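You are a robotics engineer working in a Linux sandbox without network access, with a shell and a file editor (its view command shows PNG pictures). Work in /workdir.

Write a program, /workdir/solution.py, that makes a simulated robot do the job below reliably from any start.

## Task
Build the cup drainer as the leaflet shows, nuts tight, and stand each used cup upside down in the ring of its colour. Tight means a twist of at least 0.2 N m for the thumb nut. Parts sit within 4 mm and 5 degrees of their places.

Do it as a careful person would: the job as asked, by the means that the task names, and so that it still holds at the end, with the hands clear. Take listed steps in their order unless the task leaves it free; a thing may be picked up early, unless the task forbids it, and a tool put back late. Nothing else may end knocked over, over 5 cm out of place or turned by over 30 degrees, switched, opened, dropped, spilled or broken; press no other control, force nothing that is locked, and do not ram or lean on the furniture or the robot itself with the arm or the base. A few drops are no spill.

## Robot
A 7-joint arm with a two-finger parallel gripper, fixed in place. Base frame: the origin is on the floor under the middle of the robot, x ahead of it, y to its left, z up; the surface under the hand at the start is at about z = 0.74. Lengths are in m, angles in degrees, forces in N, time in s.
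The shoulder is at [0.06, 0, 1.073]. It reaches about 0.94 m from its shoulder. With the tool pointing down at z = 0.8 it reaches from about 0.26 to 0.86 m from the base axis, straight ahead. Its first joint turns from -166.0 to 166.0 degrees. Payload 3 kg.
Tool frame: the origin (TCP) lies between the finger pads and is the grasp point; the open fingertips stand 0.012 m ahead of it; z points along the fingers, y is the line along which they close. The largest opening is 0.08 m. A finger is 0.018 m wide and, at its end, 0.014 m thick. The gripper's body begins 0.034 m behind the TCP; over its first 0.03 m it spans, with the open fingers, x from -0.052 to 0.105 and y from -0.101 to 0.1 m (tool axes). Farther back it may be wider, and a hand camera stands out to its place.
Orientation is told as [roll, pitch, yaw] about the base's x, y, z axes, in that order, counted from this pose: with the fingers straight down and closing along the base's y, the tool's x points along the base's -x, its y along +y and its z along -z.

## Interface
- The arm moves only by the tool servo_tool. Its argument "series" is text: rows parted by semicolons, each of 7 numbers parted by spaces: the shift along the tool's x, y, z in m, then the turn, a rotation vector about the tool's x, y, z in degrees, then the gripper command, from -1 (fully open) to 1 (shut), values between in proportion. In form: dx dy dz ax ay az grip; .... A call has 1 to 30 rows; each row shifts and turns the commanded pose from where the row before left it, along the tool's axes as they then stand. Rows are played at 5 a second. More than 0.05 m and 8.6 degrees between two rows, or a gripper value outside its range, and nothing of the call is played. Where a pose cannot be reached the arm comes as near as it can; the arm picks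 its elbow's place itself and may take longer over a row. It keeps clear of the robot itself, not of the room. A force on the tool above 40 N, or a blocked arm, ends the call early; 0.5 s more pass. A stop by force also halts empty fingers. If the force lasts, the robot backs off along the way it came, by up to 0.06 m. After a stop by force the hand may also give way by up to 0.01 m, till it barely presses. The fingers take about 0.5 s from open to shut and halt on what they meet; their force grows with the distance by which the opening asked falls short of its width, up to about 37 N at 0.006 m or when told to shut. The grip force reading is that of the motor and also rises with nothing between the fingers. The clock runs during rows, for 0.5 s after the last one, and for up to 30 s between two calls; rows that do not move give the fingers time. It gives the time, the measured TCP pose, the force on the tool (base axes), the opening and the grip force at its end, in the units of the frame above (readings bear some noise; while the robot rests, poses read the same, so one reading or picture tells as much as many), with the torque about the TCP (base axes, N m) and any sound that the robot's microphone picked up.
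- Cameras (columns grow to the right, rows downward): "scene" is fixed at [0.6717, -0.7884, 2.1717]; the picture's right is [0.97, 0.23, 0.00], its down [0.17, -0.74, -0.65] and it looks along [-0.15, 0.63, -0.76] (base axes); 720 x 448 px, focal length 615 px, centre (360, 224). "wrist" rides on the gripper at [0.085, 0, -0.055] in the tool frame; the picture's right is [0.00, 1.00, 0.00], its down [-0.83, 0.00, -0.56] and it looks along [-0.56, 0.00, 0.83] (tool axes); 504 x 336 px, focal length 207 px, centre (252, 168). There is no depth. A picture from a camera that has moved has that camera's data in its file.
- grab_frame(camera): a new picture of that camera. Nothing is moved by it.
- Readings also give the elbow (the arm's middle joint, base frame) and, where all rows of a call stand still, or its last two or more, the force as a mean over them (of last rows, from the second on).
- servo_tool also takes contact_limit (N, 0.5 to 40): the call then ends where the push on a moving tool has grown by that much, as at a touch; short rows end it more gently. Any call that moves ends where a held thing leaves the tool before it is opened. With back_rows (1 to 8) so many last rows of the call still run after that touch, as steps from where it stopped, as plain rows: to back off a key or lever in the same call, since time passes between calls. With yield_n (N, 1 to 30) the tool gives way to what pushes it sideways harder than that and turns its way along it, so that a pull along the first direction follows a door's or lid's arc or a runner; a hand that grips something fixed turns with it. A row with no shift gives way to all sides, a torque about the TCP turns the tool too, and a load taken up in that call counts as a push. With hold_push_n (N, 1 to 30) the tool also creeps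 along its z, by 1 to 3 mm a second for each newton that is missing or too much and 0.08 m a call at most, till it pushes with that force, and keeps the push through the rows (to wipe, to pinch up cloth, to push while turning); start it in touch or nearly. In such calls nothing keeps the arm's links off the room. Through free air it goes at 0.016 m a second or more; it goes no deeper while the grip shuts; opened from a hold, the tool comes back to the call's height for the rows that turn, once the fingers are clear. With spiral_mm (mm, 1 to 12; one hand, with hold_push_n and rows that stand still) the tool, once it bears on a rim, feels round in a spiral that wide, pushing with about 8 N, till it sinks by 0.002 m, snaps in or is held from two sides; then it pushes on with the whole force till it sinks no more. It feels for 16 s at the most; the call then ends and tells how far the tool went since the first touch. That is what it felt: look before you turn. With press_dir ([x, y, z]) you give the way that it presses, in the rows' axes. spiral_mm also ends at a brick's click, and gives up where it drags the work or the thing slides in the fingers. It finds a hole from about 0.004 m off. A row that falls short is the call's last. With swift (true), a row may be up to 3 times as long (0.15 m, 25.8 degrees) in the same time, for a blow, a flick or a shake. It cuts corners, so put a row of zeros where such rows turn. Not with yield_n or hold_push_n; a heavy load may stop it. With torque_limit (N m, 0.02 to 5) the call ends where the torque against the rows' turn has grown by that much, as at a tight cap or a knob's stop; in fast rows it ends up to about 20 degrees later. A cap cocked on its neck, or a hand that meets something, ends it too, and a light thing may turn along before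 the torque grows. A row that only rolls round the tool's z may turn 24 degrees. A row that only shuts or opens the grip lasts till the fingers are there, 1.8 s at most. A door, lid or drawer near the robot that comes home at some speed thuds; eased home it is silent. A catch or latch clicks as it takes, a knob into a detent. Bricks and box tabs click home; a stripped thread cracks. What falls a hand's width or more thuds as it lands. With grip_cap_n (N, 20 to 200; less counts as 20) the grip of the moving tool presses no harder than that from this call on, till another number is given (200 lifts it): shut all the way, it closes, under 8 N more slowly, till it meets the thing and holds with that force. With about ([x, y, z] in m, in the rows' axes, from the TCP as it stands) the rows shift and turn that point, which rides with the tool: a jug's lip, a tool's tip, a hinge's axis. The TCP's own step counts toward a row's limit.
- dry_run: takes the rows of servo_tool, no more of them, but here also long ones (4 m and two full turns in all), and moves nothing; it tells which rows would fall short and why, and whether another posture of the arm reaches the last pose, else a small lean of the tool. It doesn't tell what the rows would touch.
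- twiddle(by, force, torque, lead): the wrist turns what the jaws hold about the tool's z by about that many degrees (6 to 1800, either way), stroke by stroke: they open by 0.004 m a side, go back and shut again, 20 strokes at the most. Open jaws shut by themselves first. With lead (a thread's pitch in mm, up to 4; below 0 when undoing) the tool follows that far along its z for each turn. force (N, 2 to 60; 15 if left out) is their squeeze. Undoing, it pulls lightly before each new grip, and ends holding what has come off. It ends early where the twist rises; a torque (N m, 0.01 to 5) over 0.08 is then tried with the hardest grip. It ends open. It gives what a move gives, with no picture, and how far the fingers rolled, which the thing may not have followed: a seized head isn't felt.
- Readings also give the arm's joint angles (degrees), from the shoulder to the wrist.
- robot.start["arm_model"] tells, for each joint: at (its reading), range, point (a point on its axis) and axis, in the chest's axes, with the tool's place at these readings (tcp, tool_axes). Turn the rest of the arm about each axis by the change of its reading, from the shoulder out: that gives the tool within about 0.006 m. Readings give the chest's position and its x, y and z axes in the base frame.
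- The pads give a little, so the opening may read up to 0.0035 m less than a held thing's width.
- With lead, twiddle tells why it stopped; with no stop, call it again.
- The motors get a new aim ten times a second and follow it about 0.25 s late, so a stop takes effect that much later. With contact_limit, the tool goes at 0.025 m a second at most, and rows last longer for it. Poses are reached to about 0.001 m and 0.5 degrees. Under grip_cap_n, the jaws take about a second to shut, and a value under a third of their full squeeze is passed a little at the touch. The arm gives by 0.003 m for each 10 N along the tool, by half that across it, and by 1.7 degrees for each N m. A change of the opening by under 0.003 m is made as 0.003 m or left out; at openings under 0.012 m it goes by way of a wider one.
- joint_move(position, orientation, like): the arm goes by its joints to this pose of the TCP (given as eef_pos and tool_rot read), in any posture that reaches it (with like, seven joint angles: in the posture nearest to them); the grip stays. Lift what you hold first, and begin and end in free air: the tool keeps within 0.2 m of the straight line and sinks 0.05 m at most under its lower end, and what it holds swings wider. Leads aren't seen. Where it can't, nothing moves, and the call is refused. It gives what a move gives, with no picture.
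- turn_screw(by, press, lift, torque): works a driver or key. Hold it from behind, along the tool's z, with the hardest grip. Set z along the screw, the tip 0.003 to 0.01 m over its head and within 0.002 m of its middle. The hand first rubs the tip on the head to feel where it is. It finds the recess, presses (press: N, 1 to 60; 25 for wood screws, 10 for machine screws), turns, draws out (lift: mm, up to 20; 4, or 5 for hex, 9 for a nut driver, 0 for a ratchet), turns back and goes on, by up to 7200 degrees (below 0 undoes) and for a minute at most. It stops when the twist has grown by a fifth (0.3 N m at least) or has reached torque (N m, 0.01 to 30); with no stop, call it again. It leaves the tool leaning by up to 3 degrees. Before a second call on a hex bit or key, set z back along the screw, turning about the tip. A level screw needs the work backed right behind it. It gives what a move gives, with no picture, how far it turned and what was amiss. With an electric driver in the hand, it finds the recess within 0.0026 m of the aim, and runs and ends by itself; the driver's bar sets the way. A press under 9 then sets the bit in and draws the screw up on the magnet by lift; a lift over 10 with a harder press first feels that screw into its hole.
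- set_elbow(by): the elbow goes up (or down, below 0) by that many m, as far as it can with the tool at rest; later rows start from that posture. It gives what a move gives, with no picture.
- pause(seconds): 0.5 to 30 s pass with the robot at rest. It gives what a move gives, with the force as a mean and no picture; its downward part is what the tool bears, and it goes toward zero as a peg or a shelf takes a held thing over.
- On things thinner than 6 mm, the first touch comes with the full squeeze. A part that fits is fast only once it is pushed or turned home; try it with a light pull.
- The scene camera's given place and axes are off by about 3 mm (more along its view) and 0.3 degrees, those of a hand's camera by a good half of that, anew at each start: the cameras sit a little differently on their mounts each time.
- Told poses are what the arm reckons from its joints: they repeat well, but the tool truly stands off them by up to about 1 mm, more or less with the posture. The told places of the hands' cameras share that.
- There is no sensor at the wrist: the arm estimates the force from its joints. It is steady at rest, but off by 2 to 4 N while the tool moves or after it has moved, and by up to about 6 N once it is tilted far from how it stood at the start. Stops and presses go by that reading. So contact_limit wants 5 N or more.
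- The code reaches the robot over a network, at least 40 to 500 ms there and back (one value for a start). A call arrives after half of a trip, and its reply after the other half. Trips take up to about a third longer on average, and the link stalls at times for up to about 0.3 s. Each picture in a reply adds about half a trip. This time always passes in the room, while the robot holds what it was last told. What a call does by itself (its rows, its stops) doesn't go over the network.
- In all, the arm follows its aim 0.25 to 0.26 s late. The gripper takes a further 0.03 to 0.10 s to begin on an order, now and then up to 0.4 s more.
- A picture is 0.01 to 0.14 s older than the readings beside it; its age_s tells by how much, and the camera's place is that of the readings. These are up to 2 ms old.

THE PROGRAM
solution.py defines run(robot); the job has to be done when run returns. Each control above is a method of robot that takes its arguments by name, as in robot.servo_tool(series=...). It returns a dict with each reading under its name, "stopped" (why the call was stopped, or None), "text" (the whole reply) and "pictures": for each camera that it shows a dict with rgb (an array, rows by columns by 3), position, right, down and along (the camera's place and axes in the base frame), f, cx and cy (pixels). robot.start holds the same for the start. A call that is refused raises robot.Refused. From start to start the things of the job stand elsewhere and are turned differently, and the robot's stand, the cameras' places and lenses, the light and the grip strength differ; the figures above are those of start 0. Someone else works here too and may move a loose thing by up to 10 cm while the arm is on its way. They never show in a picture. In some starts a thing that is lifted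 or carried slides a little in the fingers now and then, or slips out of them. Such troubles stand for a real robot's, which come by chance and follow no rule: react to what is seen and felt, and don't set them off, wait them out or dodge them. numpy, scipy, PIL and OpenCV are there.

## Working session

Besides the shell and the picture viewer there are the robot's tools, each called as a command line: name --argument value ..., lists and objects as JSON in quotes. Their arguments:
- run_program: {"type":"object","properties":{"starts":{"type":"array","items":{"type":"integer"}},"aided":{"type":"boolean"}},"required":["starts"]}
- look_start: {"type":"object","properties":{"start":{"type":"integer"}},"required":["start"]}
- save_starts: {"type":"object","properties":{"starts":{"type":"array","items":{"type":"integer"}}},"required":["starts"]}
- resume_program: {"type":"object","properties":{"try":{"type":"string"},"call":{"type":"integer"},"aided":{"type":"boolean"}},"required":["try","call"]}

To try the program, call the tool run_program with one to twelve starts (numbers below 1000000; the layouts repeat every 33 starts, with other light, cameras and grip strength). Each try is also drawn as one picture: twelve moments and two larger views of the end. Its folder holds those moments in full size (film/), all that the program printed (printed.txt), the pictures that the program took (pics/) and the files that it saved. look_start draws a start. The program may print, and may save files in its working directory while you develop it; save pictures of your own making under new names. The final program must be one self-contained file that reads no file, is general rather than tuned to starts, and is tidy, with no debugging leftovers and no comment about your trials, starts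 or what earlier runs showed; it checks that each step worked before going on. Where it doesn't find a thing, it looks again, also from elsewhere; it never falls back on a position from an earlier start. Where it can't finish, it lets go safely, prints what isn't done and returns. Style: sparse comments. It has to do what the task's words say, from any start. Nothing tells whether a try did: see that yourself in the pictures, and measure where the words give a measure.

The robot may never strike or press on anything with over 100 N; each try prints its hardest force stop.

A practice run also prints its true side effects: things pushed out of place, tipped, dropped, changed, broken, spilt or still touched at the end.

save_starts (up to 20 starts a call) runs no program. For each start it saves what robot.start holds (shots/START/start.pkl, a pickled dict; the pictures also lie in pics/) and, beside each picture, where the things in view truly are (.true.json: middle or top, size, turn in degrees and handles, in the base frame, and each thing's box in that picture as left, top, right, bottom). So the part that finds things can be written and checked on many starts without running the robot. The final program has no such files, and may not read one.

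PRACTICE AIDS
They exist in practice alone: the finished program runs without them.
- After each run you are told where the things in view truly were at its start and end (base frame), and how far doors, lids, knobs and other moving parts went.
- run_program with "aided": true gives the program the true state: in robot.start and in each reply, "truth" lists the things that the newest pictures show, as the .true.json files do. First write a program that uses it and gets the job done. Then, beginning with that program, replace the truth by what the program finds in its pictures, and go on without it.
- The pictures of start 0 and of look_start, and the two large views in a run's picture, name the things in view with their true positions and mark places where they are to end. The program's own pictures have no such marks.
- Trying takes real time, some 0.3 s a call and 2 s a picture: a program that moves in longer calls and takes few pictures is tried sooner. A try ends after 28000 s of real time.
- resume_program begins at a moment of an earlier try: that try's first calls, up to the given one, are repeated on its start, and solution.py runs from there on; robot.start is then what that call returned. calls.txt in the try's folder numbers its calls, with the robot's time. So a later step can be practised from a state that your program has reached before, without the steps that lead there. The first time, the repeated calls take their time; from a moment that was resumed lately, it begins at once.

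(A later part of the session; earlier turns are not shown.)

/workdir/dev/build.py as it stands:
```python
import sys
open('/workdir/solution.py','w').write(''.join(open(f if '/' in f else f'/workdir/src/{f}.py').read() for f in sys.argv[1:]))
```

```bash
cd /workdir; for d in runs/019*; do echo $d; ls -la --time-style=full-iso $d/v001.pkl $d/log.txt | awk '{print $7}' | tr '\n' ' '; grep "TEXT\|STOP\|^end\|find" $d/log.txt | cut -c1-120; done
```

```text
runs/019_start0
05:31:19.923368385 05:30:12.142209146   TEXT servo_tool joints allow a turn about the tool's z of: [110.0, -220.0]
  TEXT servo_tool joints allow a turn about the tool's z of: [50.0, -270.0]
  TEXT servo_tool joints allow a turn about the tool's z of: [130.0, -200.0]
  TEXT servo_tool joints allow a turn about the tool's z of: [200.0, -120.0]
  TEXT servo_tool joints allow a turn about the tool's z of: [160.0, -180.0]
 find hopper True 0.84/5.2 (-0.2 0.0 0.4) y0.3
 find orange cup True 0.78/4.2 (-1.0 0.2 1.0)
 find teal cup True 0.77/4.0 (-0.4 0.0 1.6)
 find green cup True 0.90/3.8 (-0.1 0.0 1.2)
 find beaker True 0.82/5.1 (-0.4 -0.4 0.9)
 find first spacer True 0.86/4.2 (-0.0 0.8 0.6)
 find second spacer True 0.85/4.0 (0.3 -0.2 1.6)
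 find first nut True 0.93/5.0 (0.3 -0.1 0.2)
 find second nut True 0.70/6.0 (0.5 0.2 0.3)
  TEXT servo_tool joints allow a turn about the tool's z of: [160.0, -180.0]
  TEXT servo_tool joints allow a turn about the tool's z of: [190.0, -180.0]
  TEXT servo_tool joints allow a turn about the tool's z of: [190.0, -180.0]
  TEXT servo_tool joints allow a turn about the tool's z of: [190.0, -180.0]
  TEXT servo_tool joints allow a turn about the tool's z of: [190.0, -180.0]
  TEXT servo_tool joints allow a turn about the tool's z of: [190.0, -180.0]
  TEXT servo_tool joints allow a turn about the tool's z of: [190.0, -180.0]
  TEXT servo_tool joints allow a turn about the tool's z of: [190.0, -180.0]
  TEXT servo_tool joints allow a turn about the tool's z of: [190.0, -180.0]
  TEXT servo_tool joints allow a turn about the tool's z of: [190.0, -180.0]
  TEXT servo_tool joints allow a turn about the tool's z of: [190.0, -180.0]
  TEXT servo_tool joints allow a turn about the tool's z of: [190.0, -180.0]
  TEXT servo_tool joints allow a turn about the tool's z of: [190.0, -180.0]
  TEXT servo_tool joints allow a turn about the tool's z of: [190.0, -180.0]
  TEXT servo_tool joints allow a turn about the tool's z of: [180.0, -220.0]
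  TEXT servo_tool joints allow a turn about the tool's z of: [180.0, -220.0]
  TEXT servo_tool joints allow a turn about the tool's z of: [180.0, -220.0]
  TEXT servo_tool joints allow a turn about the tool's z of: [180.0, -220.0]
  STOP servo_tool stopped in row 1: the held thing left the tool; the commanded pose is now the measured one
  TEXT servo_tool joints allow a turn about the tool's z of: [180.0, -210.0]
  TEXT servo_tool joints allow a turn about the tool's z of: [180.0, -210.0]
  TEXT servo_tool joints allow a turn about the tool's z of: [180.0, -210.0]
  TEXT servo_tool joints allow a turn about the tool's z of: [180.0, -210.0]
  TEXT servo_tool heard: crack
  TEXT servo_tool joints allow a turn about the tool's z of: [180.0, -210.0]
  TEXT servo_tool joints allow a turn about the tool's z of: [180.0, -210.0]
  TEXT servo_tool joints allow a turn about the tool's z of: [180.0, -210.0]
  TEXT servo_tool joints allow a turn about the tool's z of: [180.0, -210.0]
  TEXT servo_tool joints allow a turn about the tool's z of: [180.0, -210.0]
  TEXT servo_tool joints allow a turn about the tool's z of: [150.0, -240.0]
  TEXT servo_tool joints allow a turn about the tool's z of: [160.0, -250.0]
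  TEXT servo_tool joints allow a turn about the tool's z of: [160.0, -250.0]
  TEXT servo_tool joints allow a turn about the tool's z of: [160.0, -250.0]
  TEXT servo_tool joints allow a turn about the tool's z of: [160.0, -250.0]
  TEXT servo_tool heard: crack
  TEXT servo_tool joints allow a turn about the tool's z of: [160.0, -250.0]
  TEXT servo_tool joints allow a turn about the tool's z of: [160.0, -250.0]
  TEXT servo_tool joints allow a turn about the tool's z of: [160.0, -250.0]
  TEXT servo_tool joints allow a turn about the tool's z of: [160.0, -250.0]
  TEXT servo_tool joints allow a turn about the tool's z of: [150.0, -240.0]
end 79.2 cpu 17.044386029
runs/019_start13
05:31:33.095872063 05:30:13.425887545   TEXT servo_tool joints allow a turn about the tool's z of: [110.0, -220.0]
  TEXT servo_tool joints allow a turn about the tool's z of: [50.0, -270.0]
  TEXT servo_tool joints allow a turn about the tool's z of: [130.0, -200.0]
  TEXT servo_tool joints allow a turn about the tool's z of: [200.0, -120.0]
  TEXT servo_tool joints allow a turn about the tool's z of: [160.0, -180.0]
 find hopper True 0.74/5.3 (0.9 0.5 -0.3) y-0.3
 find orange cup True 0.60/3.9 (0.7 -0.8 1.1)
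 find teal cup True 0.63/3.7 (1.0 0.2 0.7)
 find green cup True 0.85/3.5 (1.3 -0.1 0.8)
 find beaker True 0.87/4.4 (-0.6 -2.0 3.2)
 find first spacer True 0.84/5.2 (0.3 -1.2 0.6)
 find second spacer True 0.76/5.4 (-0.4 -1.0 1.5)
 find first nut True 0.95/5.7 (1.2 -0.1 -0.6)
 find second nut True 0.75/5.6 (2.1 -5.4 4.8)
  TEXT servo_tool joints allow a turn about the tool's z of: [160.0, -180.0]
  TEXT servo_tool joints allow a turn about the tool's z of: [160.0, -220.0]
  TEXT servo_tool joints allow a turn about the tool's z of: [160.0, -220.0]
  TEXT servo_tool joints allow a turn about the tool's z of: [160.0, -220.0]
  TEXT servo_tool joints allow a turn about the tool's z of: [160.0, -220.0]
  TEXT servo_tool joints allow a turn about the tool's z of: [160.0, -220.0]
  TEXT servo_tool joints allow a turn about the tool's z of: [160.0, -220.0]
  TEXT servo_tool joints allow a turn about the tool's z of: [160.0, -220.0]
  TEXT servo_tool joints allow a turn about the tool's z of: [160.0, -220.0]
  TEXT servo_tool joints allow a turn about the tool's z of: [160.0, -220.0]
  TEXT servo_tool joints allow a turn about the tool's z of: [160.0, -220.0]
  TEXT servo_tool joints allow a turn about the tool's z of: [160.0, -220.0]
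  TEXT servo_tool joints allow a turn about the tool's z of: [160.0, -220.0]
  TEXT servo_tool joints allow a turn about the tool's z of: [160.0, -220.0]
  TEXT servo_tool joints allow a turn about the tool's z of: [160.0, -220.0]
  TEXT servo_tool joints allow a turn about the tool's z of: [160.0, -220.0]
  TEXT servo_tool joints allow a turn about the tool's z of: [160.0, -220.0]
  TEXT servo_tool joints allow a turn about the tool's z of: [160.0, -220.0]
  TEXT servo_tool joints allow a turn about the tool's z of: [200.0, -170.0]
  TEXT servo_tool joints allow a turn about the tool's z of: [200.0, -170.0]
  TEXT servo_tool joints allow a turn about the tool's z of: [200.0, -170.0]
  TEXT servo_tool joints allow a turn about the tool's z of: [200.0, -170.0]
  TEXT servo_tool joints allow a turn about the tool's z of: [200.0, -170.0]
  TEXT servo_tool joints allow a turn about the tool's z of: [200.0, -170.0]
  TEXT servo_tool joints allow a turn about the tool's z of: [200.0, -170.0]
  TEXT servo_tool joints allow a turn about the tool's z of: [200.0, -170.0]
  TEXT servo_tool joints allow a turn about the tool's z of: [200.0, -170.0]
  TEXT servo_tool joints allow a turn about the tool's z of: [200.0, -170.0]
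  TEXT servo_tool joints allow a turn about the tool's z of: [200.0, -170.0]
  TEXT servo_tool joints allow a turn about the tool's z of: [200.0, -160.0]
  TEXT servo_tool joints allow a turn about the tool's z of: [120.0, -220.0]
  TEXT servo_tool joints allow a turn about the tool's z of: [150.0, -250.0]
  TEXT servo_tool joints allow a turn about the tool's z of: [150.0, -250.0]
  TEXT servo_tool joints allow a turn about the tool's z of: [150.0, -250.0]
  TEXT servo_tool joints allow a turn about the tool's z of: [150.0, -250.0]
  TEXT servo_tool joints allow a turn about the tool's z of: [150.0, -250.0]
  TEXT servo_tool joints allow a turn about the tool's z of: [150.0, -250.0]
  TEXT servo_tool joints allow a turn about the tool's z of: [150.0, -250.0]
  TEXT servo_tool joints allow a turn about the tool's z of: [150.0, -250.0]
  TEXT servo_tool joints allow a turn about the tool's z of: [150.0, -250.0]
  TEXT servo_tool joints allow a turn about the tool's z of: [150.0, -250.0]
end 110.3 cpu 17.297537964
runs/019_start29
05:31:28.670718576 05:30:13.259675754   TEXT servo_tool joints allow a turn about the tool's z of: [110.0, -220.0]
  TEXT servo_tool joints allow a turn about the tool's z of: [50.0, -270.0]
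  TEXT servo_tool joints allow a turn about the tool's z of: [130.0, -200.0]
  TEXT servo_tool joints allow a turn about the tool's z of: [200.0, -120.0]
  TEXT servo_tool joints allow a turn about the tool's z of: [160.0, -180.0]
 find hopper True 0.82/5.2 (0.1 0.1 -0.1) y-0.3
 find orange cup True 0.73/4.0 (0.5 -0.5 1.4)
 find teal cup True 0.75/3.1 (0.0 0.3 0.9)
 find green cup True 0.86/4.2 (1.3 -0.5 2.1)
 find beaker True 0.75/4.5 (0.1 -1.0 0.4)
 find first spacer True 0.88/5.5 (0.7 -0.4 1.0)
 find second spacer True 0.85/5.6 (0.1 -0.9 0.5)
 find first nut True 0.95/5.0 (0.8 -0.3 0.0)
 find second nut True 0.79/6.0 (0.2 -0.6 0.1)
  TEXT servo_tool joints allow a turn about the tool's z of: [160.0, -180.0]
  TEXT servo_tool joints allow a turn about the tool's z of: [180.0, -200.0]
  TEXT servo_tool joints allow a turn about the tool's z of: [180.0, -200.0]
  TEXT servo_tool joints allow a turn about the tool's z of: [180.0, -200.0]
  TEXT servo_tool heard: crack
  TEXT servo_tool joints allow a turn about the tool's z of: [180.0, -200.0]
  TEXT servo_tool joints allow a turn about the tool's z of: [180.0, -200.0]
  TEXT servo_tool joints allow a turn about the tool's z of: [180.0, -200.0]
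  TEXT servo_tool joints allow a turn about the tool's z of: [180.0, -200.0]
  TEXT servo_tool joints allow a turn about the tool's z of: [180.0, -200.0]
  TEXT servo_tool joints allow a turn about the tool's z of: [180.0, -200.0]
  TEXT servo_tool joints allow a turn about the tool's z of: [180.0, -200.0]
  TEXT servo_tool joints allow a turn about the tool's z of: [180.0, -200.0]
  TEXT servo_tool joints allow a turn about the tool's z of: [170.0, -190.0]
  TEXT servo_tool joints allow a turn about the tool's z of: [170.0, -190.0]
  TEXT servo_tool joints allow a turn about the tool's z of: [170.0, -190.0]
  TEXT servo_tool heard: crack
  TEXT servo_tool joints allow a turn about the tool's z of: [170.0, -190.0]
  TEXT servo_tool joints allow a turn about the tool's z of: [170.0, -190.0]
  TEXT servo_tool joints allow a turn about the tool's z of: [170.0, -190.0]
  TEXT servo_tool joints allow a turn about the tool's z of: [170.0, -190.0]
  TEXT servo_tool joints allow a turn about the tool's z of: [170.0, -190.0]
  TEXT servo_tool joints allow a turn about the tool's z of: [170.0, -190.0]
  TEXT servo_tool joints allow a turn about the tool's z of: [170.0, -190.0]
  TEXT servo_tool joints allow a turn about the tool's z of: [170.0, -190.0]
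  TEXT servo_tool joints allow a turn about the tool's z of: [120.0, -250.0]
  TEXT servo_tool joints allow a turn about the tool's z of: [160.0, -250.0]
  TEXT servo_tool joints allow a turn about the tool's z of: [160.0, -250.0]
  TEXT servo_tool joints allow a turn about the tool's z of: [160.0, -250.0]
  TEXT servo_tool joints allow a turn about the tool's z of: [150.0, -250.0]
  TEXT servo_tool joints allow a turn about the tool's z of: [150.0, -250.0]
  TEXT servo_tool joints allow a turn about the tool's z of: [160.0, -250.0]
  TEXT servo_tool joints allow a turn about the tool's z of: [160.0, -250.0]
  TEXT servo_tool joints allow a turn about the tool's z of: [160.0, -250.0]
  TEXT servo_tool joints allow a turn about the tool's z of: [120.0, -250.0]
end 92.3 cpu 16.390598397
runs/019_start9
05:31:39.990256830 05:30:13.368905182   TEXT servo_tool joints allow a turn about the tool's z of: [110.0, -220.0]
  TEXT servo_tool joints allow a turn about the tool's z of: [50.0, -270.0]
  TEXT servo_tool joints allow a turn about the tool's z of: [130.0, -200.0]
  TEXT servo_tool joints allow a turn about the tool's z of: [200.0, -120.0]
  TEXT servo_tool joints allow a turn about the tool's z of: [160.0, -180.0]
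 find hopper True 0.87/5.3 (0.3 -0.3 -0.1) y-0.5
 find orange cup True 0.73/4.0 (-0.0 -0.4 1.4)
 find teal cup True 0.75/4.1 (0.3 -0.2 1.0)
 find green cup True 0.83/4.2 (-0.4 -0.4 0.6)
 find beaker True 0.88/5.3 (-0.1 0.1 0.9)
 find first spacer True 0.77/6.0 (-0.2 -0.1 0.8)
 find second spacer True 0.89/4.2 (0.0 0.1 0.7)
 find first nut True 0.91/4.9 (0.6 0.7 0.7)
 find second nut True 0.73/4.9 (0.6 -3.9 6.7)
  TEXT servo_tool joints allow a turn about the tool's z of: [160.0, -180.0]
  TEXT servo_tool joints allow a turn about the tool's z of: [280.0, -120.0]
  TEXT servo_tool joints allow a turn about the tool's z of: [280.0, -120.0]
  TEXT servo_tool joints allow a turn about the tool's z of: [280.0, -120.0]
  TEXT servo_tool joints allow a turn about the tool's z of: [280.0, -120.0]
  TEXT servo_tool joints allow a turn about the tool's z of: [280.0, -120.0]
  TEXT servo_tool joints allow a turn about the tool's z of: [280.0, -120.0]
  TEXT servo_tool joints allow a turn about the tool's z of: [280.0, -120.0]
  TEXT servo_tool joints allow a turn about the tool's z of: [280.0, -120.0]
  TEXT servo_tool joints allow a turn about the tool's z of: [280.0, -120.0]
  TEXT servo_tool joints allow a turn about the tool's z of: [280.0, -120.0]
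  TEXT servo_tool joints allow a turn about the tool's z of: [280.0, -120.0]
  TEXT servo_tool joints allow a turn about the tool's z of: [280.0, -120.0]
  TEXT servo_tool joints allow a turn about the tool's z of: [280.0, -120.0]
  TEXT servo_tool joints allow a turn about the tool's z of: [280.0, -120.0]
  TEXT servo_tool joints allow a turn about the tool's z of: [280.0, -120.0]
  TEXT servo_tool joints allow a turn about the tool's z of: [120.0, -250.0]
  TEXT servo_tool joints allow a turn about the tool's z of: [120.0, -250.0]
  TEXT servo_tool joints allow a turn about the tool's z of: [120.0, -250.0]
  TEXT servo_tool joints allow a turn about the tool's z of: [120.0, -250.0]
  TEXT servo_tool joints allow a turn about the tool's z of: [120.0, -250.0]
  TEXT servo_tool joints allow a turn about the tool's z of: [120.0, -250.0]
  TEXT servo_tool joints allow a turn about the tool's z of: [120.0, -250.0]
  TEXT servo_tool joints allow a turn about the tool's z of: [120.0, -250.0]
  TEXT servo_tool joints allow a turn about the tool's z of: [120.0, -250.0]
  TEXT servo_tool joints allow a turn about the tool's z of: [120.0, -250.0]
  TEXT servo_tool joints allow a turn about the tool's z of: [120.0, -250.0]
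  TEXT servo_tool joints allow a turn about the tool's z of: [140.0, -230.0]
  TEXT servo_tool joints allow a turn about the tool's z of: [170.0, -230.0]
  TEXT servo_tool joints allow a turn about the tool's z of: [170.0, -230.0]
  TEXT servo_tool joints allow a turn about the tool's z of: [170.0, -230.0]
  TEXT servo_tool heard: crack
  TEXT servo_tool joints allow a turn about the tool's z of: [170.0, -230.0]
  TEXT servo_tool joints allow a turn about the tool's z of: [170.0, -230.0]
  TEXT servo_tool joints allow a turn about the tool's z of: [170.0, -230.0]
  TEXT servo_tool joints allow a turn about the tool's z of: [170.0, -230.0]
  TEXT servo_tool joints allow a turn about the tool's z of: [170.0, -230.0]
  TEXT servo_tool joints allow a turn about the tool's z of: [140.0, -230.0]
end 105.9 cpu 16.799611784
```

```bash
cd /workdir && ls && wc -l src/* dev/*.py && cat dev/mk.sh && cat src/a_head.py src/a2_things.py src/b_arm.py
```

```text
dev
pics
runs
shots
solution.py
solution_src.py
src
start0
view
   174 src/a2_things.py
    58 src/a_head.py
   136 src/b_arm.py
    81 src/c_view.py
   240 src/d_find.py
   119 src/e_world.py
   240 src/f_plan.py
   328 src/g_job.py
     2 dev/build.py
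    33 dev/col.py
    77 dev/fit0.py
    22 dev/fit1.py
    23 dev/geo.py
    33 dev/lib.py
    90 dev/lib0.py
    74 dev/log.py
    11 dev/mont.py
    11 dev/pk.py
    15 dev/sheet.py
     5 dev/sv.py
    14 dev/t1.py
    33 dev/t2.py
    23 dev/t3.py
     8 dev/t4.py
    28 dev/t5.py
    18 dev/truths.py
    29 dev/x1.py
    11 dev/x2.py
    29 dev/x3.py
    18 dev/x4.py
    15 dev/xlib.py
  1998 total
cd /workdir; python dev/build.py a_head a2_things b_arm c_view d_find e_world f_plan g_job "$@"
"""Builds the cup drainer of the leaflet and stands the used cups upside down in its rings."""
from dataclasses import dataclass, replace
from functools import cache, cached_property

import cv2
import numpy as np
from scipy.ndimage import map_coordinates
from scipy.optimize import least_squares
from scipy.spatial.transform import Rotation

X, Y, UP = np.eye(3)
FINGERS_DOWN = np.diag([-1.0, 1.0, -1.0])
CAMERA_AT = np.array([0.085, 0.0, -0.055])
CAMERA_LOOK = np.array([-0.562, 0.0, 0.827])
TABLE = 0.740
BASE_TOP = 0.760


class Trouble(Exception):
    """A step went wrong; it may work when tried again."""


def norm(v):
    return np.linalg.norm(v, axis=-1)


def unit(v):
    return v / (norm(v)[..., None] + 1e-12)


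def dot(a, b):
    return np.sum(a * b, axis=-1)


def turn(axis, degrees):
    return Rotation.from_rotvec(unit(axis) * np.radians(degrees)[..., None]).as_matrix()


def angle(a, b):
    return np.degrees(np.arccos(np.clip(dot(unit(a), unit(b)), -1, 1)))


def heading(degrees):
    a = np.radians(degrees)
    return np.stack([np.cos(a), np.sin(a), 0 * a], -1)


def bearing(v):
    return np.degrees(np.arctan2(v[..., 1], v[..., 0]))


def tool(yaw, tilt=0.0):
    """Tool axes; the camera points against the yaw, and a positive tilt lowers it."""
    return turn(UP, yaw) @ turn(Y, -np.asarray(tilt)) @ FINGERS_DOWN


def grid(*values):
    return [g.ravel() for g in np.meshgrid(*values, indexing="ij")]


# ---------------------------------------------------------------- the kit

ROD_X, ROD_TOP = 0.142, 0.893
PLATE_ON_TABLE, PLATE_ON_SPACERS = 0.782, 0.877
RING_X = {"orange": -0.082, "teal": 0.0, "green": 0.082}
LEAFLET_SLOPE = np.array([0.0, np.sin(np.radians(28)), np.cos(np.radians(28))])


@dataclass(frozen=True)
class Kind:
    """A sort of thing; the round ones are cones about their local z, centred on the origin."""
    name: str
    colour: str = ""
    height: float = 0.0
    foot: float = 0.0
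    top: float = 0.0
    lip: float = 0.0
    collar: float = 0.0

    def radius(self, z):
        return self.foot + (self.top - self.foot) * np.clip(z / self.height + 0.5, 0, 1)

    def depth(self, rise):
        """How far the lowest point lies under the centre when the axis has this upward part."""
        side, end = np.sqrt(np.maximum(0, 1 - rise ** 2)), self.height / 2
        return np.max([self.foot * side + end * rise, (self.top + self.lip) * side - end * rise,
                       0.6 * self.foot * side + (end + self.collar) * rise], 0)

    @property
    def lying_rise(self):
        return np.sin(np.arctan2(self.top + self.lip - self.foot, self.height))


BASE, HOPPER, LEAFLET, PEG_BOARD = Kind("base"), Kind("hopper"), Kind("leaflet"), Kind("peg board")
BEAKER = Kind("beaker", "grey", 0.070, 0.0241, 0.029)
SPACER = Kind("spacer", "black", 0.075, 0.010, 0.010)
NUT = Kind("nut", "black", 0.011, 0.014, 0.014, collar=0.004)
CUPS = [Kind(f"{colour} cup", colour, 0.080, 0.0222, 0.0337, lip=0.0016) for colour in RING_X]


def axes_about(axis):
    """Axes with the given z and a level y."""
    level = np.cross(UP, axis)
    y = unit(np.where(norm(level)[..., None] < 1e-6, Y, level))
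    return np.stack([np.cross(y, axis), y, axis], -1)


@dataclass
class Thing:
    """A thing's pose, or a batch of poses. The origins of base and hopper lie in their top faces."""
    kind: Kind
    centre: np.ndarray
    axes: np.ndarray

    @property
    def axis(self):
        return self.axes[..., 2]

    @property
    def tilt(self):
        return angle(self.axis, UP)

    def __getitem__(self, index):
        return Thing(self.kind, self.centre[index], self.axes[index])

    def point(self, local):
        return self.centre + np.asarray(local, float) @ self.axes.T

    def local(self, points):
        return (points - self.centre) @ self.axes

    def seen_from(self, p, R):
        return Thing(self.kind, (self.centre - p) @ R, R.T @ self.axes)

    def carried_by(self, p, R):
        return Thing(self.kind, p + R @ self.centre, R @ self.axes)

    def shifted(self, by):
        return replace(self, centre=self.centre + by)

    def flipped(self):
        return replace(self, axes=self.axes * [-1, 1, -1])

    def solids(self):
        kind = self.kind

        def box(centre, half, axes=np.eye(3)):
            return Solid(self.point(centre), self.axes @ axes, np.array(half))

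        def post(x, y, z0, z1, radius, taper=0.0):
            return Solid(self.point([x, y, (z0 + z1) / 2]), self.axes, np.array([radius, radius, (z1 - z0) / 2]), taper)

        if kind is BASE:
            return [box([0, 0, -0.01], [0.165, 0.05, 0.01]), post(0, 0, 0, 0.006, 0.0305),
                    *(post(x, 0, 0, ROD_TOP - BASE_TOP, 0.004) for x in (-ROD_X, ROD_X))]
        if kind is HOPPER:
            return [box([0, 0, -0.021], [0.16, 0.025, 0.021]), box([0, 0, -0.015], [0.124, 0.042, 0.015]),
                    *(post(x, 0, 0, 0.008, 0.041) for x in RING_X.values())]
        if kind is PEG_BOARD:
            return [box([0, 0, 0.005], [0.095, 0.025, 0.005]), *(post(x, 0, 0, 0.026, 0.004) for x in (0.025, 0.075))]
        if kind is LEAFLET:
            back = np.cross(LEAFLET_SLOPE, X)
            return [box(0.145 * LEAFLET_SLOPE + 0.04 * back, [0.212, 0.04, 0.16], np.array([X, back, LEAFLET_SLOPE]).T)]
        wide = kind.top + kind.lip
        return [post(0, 0, -kind.height / 2, kind.height / 2, (kind.foot + wide) / 2, (wide - kind.foot) / kind.height)]

    def balls(self):
        """Rows of centre and radius that roughly fill the thing."""
        kind = self.kind
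        if kind is HOPPER:
            points, radius = patch(np.linspace(-0.142, 0.142, 13), [-0.02, 0.02], -0.02), 0.024
        else:
            radius = min(0.007, kind.height / 2)
            heights = np.linspace(-1, 1, int(kind.height / 0.02) + 2) * (kind.height / 2 - radius)
            points = np.vstack([circle(z * UP, kind.radius(z) + kind.lip - radius, int(kind.top / 0.003) + 2) for z in heights])
        return balls_at(self.point(points), radius)


@dataclass
class Solid:
    """A box or, with a taper, a cone about its local z."""
    centre: np.ndarray
    axes: np.ndarray
    half: np.ndarray
    taper: float = None

    def distance(self, points):
        local = (points - self.centre) @ self.axes
        if self.taper is None:
            gap = np.abs(local) - self.half
        else:
            radius = self.half[0] + self.taper * np.clip(local[..., 2], -self.half[2], self.half[2])
            gap = np.stack([norm(local[..., :2]) - radius, np.abs(local[..., 2]) - self.half[2]], -1)
        return norm(np.maximum(gap, 0)) + np.minimum(gap.max(-1), 0)

    @cached_property
    def extent(self):
        return np.abs(self.axes) @ (self.half + np.array([1, 1, 0]) * (self.taper or 0) * self.half[2])


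def gaps(balls, solids, far=0.05):
    """The distance of each ball from the nearest solid, up to far."""
    points, radii = balls[..., :3].reshape(-1, 3), balls[..., 3].ravel()
    result = np.full(len(points), far)
    low, high = (points - far - radii[:, None]).T.copy(), (points + far + radii[:, None]).T.copy()
    for solid in solids:
        near = np.arange(len(points))
        for k in (2, 0, 1):
            near = near[(low[k, near] < solid.centre[k] + solid.extent[k]) & (high[k, near] > solid.centre[k] - solid.extent[k])]
        result[near] = np.minimum(result[near], solid.distance(points[near]) - radii[near])
    return result.reshape(balls.shape[:-1])


def balls_at(points, radius):
    return np.concatenate([points, np.full((*points.shape[:-1], 1), radius)], -1)


def hidden(points, eye, solids):
    """Which of the points lie behind a solid."""
    steps = np.geomspace(0.006, 0.4, 40)[:, None]
    rays = eye - points[..., None, :]
    probes = points[..., None, :] + np.minimum(steps, norm(rays)[..., None]) * unit(rays)
    return gaps(balls_at(probes, 0), solids, 0.001).min(-1) < 0


def patch(xs, ys, z):
    x, y = grid(xs, ys)
    return np.stack([x, y, 0 * x + z], 1)


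def circle(centre, radius, n=24):
    return np.asarray(centre) + radius * heading(np.arange(n) * 360 / n)


# ---------------------------------------------------------------- the arm

class Chain:
    """Forward and inverse kinematics for batches of postures."""

    def __init__(self, start):
        model = start["arm_model"]
        chest, axes = np.array(start["chest position"]), np.array(start["chest axes"])
        self.at = np.array(model["at"])
        self.points = chest + np.array(model["point"]) @ axes
        self.axes = unit(np.array(model["axis"]) @ axes)
        self.tcp = chest + np.array(model["tcp"]) @ axes
        self.tool = (np.array(model["tool_axes"]) @ axes).T
        self.low, self.high = (np.array(model["range"]) + [7, -7]).T
        self.low[3], self.high[3] = 40, self.high[3] + 4

    def forward(self, q):
        R, t = np.tile(np.eye(3), (len(q), 1, 1)), np.zeros((len(q), 3))
        points, axes = [], []
        for point, axis, change in zip(self.points, self.axes, (q - self.at).T):
            points.append(R @ point + t)
            axes.append(R @ axis)
            R = R @ turn(axis, change)
            t = points[-1] - R @ point
        return R @ self.tcp + t, R @ self.tool, np.stack(points, 1), np.stack(axes, 1)

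    def first_guess(self, p, R):
        wrist = p - 0.2 * R[:, :, 2] - self.points[0]
        q = np.tile([0.0, 15, 0, 105, 0, 60, 0], (len(p), 1))
        q[:, 0] = bearing(wrist)
        twist = Rotation.from_matrix(self.forward(q)[1].transpose(0, 2, 1) @ R).as_quat()
        middle = (self.low[6] + self.high[6]) / 2
        q[:, 6] = (2 * np.degrees(np.arctan2(twist[:, 2], twist[:, 3])) - middle + 180) % 360 - 180 + middle
        return q

    def solve(self, p, R, seed=None):
        """Postures for the poses, and which of them get there."""
        postures = np.clip(self.first_guess(p, R) if seed is None else seed, self.low, self.high)
        left = np.arange(len(p))
        for step in range(36):
            q = postures[left]
            at, axes_now, points, axes = self.forward(q)
            twist = Rotation.from_matrix(R[left] @ axes_now.transpose(0, 2, 1)).as_rotvec()
            error = np.hstack([p[left] - at, 0.25 * twist])
            J = np.concatenate([np.cross(axes, at[:, None] - points), 0.25 * axes], 2)
            J = J * np.where((q <= self.low) | (q >= self.high), 0.2, 1.0)[..., None]
            pull = np.radians(-q) * [0, 0, 0.2, 0, 0.03, 0, 0] * (seed is None and step < 12)
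            rest = error - np.einsum("nj,njk->nk", pull, J)
            weights = np.linalg.solve(J.transpose(0, 2, 1) @ J + 3e-4 * np.eye(6), rest[..., None])
            change = np.degrees((J @ weights)[..., 0] + pull)
            change *= np.minimum(1, 25 / (np.abs(change).max(1, keepdims=True) + 1e-9))
            postures[left] = np.clip(q + change, self.low, self.high)
            left = left[(norm(error) > 3e-4) | (seed is None and step < 12)]
            if not len(left):
                break
        return postures, ~np.isin(np.arange(len(p)), left)

    def strain(self, q):
        """Grows near the joints' limits, with a swung elbow and with a straight wrist."""
        room = np.minimum(q - self.low, self.high - q)
        return np.exp(-room / 12).sum(1) + (q[:, 2] / 45) ** 2 + np.abs(q[:, 4]) / 200 + np.exp(-np.maximum(q[:, 5], 0) / 10)


class Arm:
    """The robot's controls, with the commanded pose kept track of."""

    def __init__(self, robot):
        self.robot = robot
        self.chain = Chain(robot.start)
        self.read(robot.start)
        self.aim, self.aim_R = self.p, self.R
        self.grip = -1.0

    def read(self, reply):
        self.reply = reply
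        self.p = np.array(reply["eef_pos"])
        self.R = Rotation.from_euler("xyz", reply["tool_rot"], degrees=True).as_matrix() @ FINGERS_DOWN
        self.q = np.array(reply["joint angles"])
        self.width = reply["grip_width"]
        self.force = np.array(reply.get("mean force", reply["contact_force"]))
        self.torque = np.array(reply["ft_torque"])
        return reply.get("stopped")

    def play(self, rows, **options):
        for i in range(0, len(rows), 30):
            series = "; ".join(" ".join(f"{v:.5f}" for v in (*row, self.grip)) for row in rows[i:i + 30])
            stopped = self.read(self.robot.servo_tool(series=series, **options))
            if stopped:
                return stopped
        return None

    def rows(self, ps, Rs, turn_step=7.0):
        """Rows that lead from the commanded pose straight through each of the given ones."""
        rows = []
        for p0, R0, p1, R1 in zip([self.aim, *ps], [self.aim_R, *Rs], ps, Rs):
            twist = Rotation.from_matrix(R0.T @ R1).as_rotvec(degrees=True)
            n = int(max(1, np.ceil(norm(p1 - p0) / 0.025), np.ceil(norm(twist) / turn_step)))
            rows += [[*((p1 - p0) / n @ R0 @ turn(twist, norm(twist) * i / n)), *twist / n] for i in range(n)]
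        return rows

    def line(self, p, R=None, turn_step=7.0, **options):
        """Moves straight to a pose; returns why it was stopped, if it was."""
        R = self.aim_R if R is None else R
        stopped = self.play(self.rows([p], [R], turn_step), **options)
        shift = p - self.aim
        if not stopped:
            self.aim, self.aim_R = p, R
        elif "row's line" in stopped and np.allclose(R, self.aim_R):
            self.aim = self.aim + shift * np.clip(dot(self.p - self.aim, shift) / (dot(shift, shift) + 1e-12), 0, 1)
        else:
            self.aim, self.aim_R = self.p, self.R
        return stopped

    def swing(self, ps, Rs, q):
        """Goes by the joints to the last pose, in the given posture, or else by rows through all poses."""
        rpy = Rotation.from_matrix(Rs[-1] @ FINGERS_DOWN).as_euler("xyz", degrees=True)
        try:
            stopped = self.read(self.robot.joint_move(position=ps[-1].tolist(), orientation=rpy.tolist(), like=q.tolist()))
        except self.robot.Refused:
            stopped = self.play(self.rows(ps, Rs))
        self.aim, self.aim_R = (self.p, self.R) if stopped else (ps[-1], Rs[-1])
        return stopped

    def twiddle(self, **options):
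        stopped = self.read(self.robot.twiddle(**options))
        self.aim, self.aim_R = self.p, self.R
        return stopped

    def jaws(self, width, **options):
        self.grip = float(np.clip(1 - width / 0.04, -1, 1))
        return self.play([[0] * 6], **options)

    def wait(self, rows=2):
        return self.play([[0] * 6] * rows)
```

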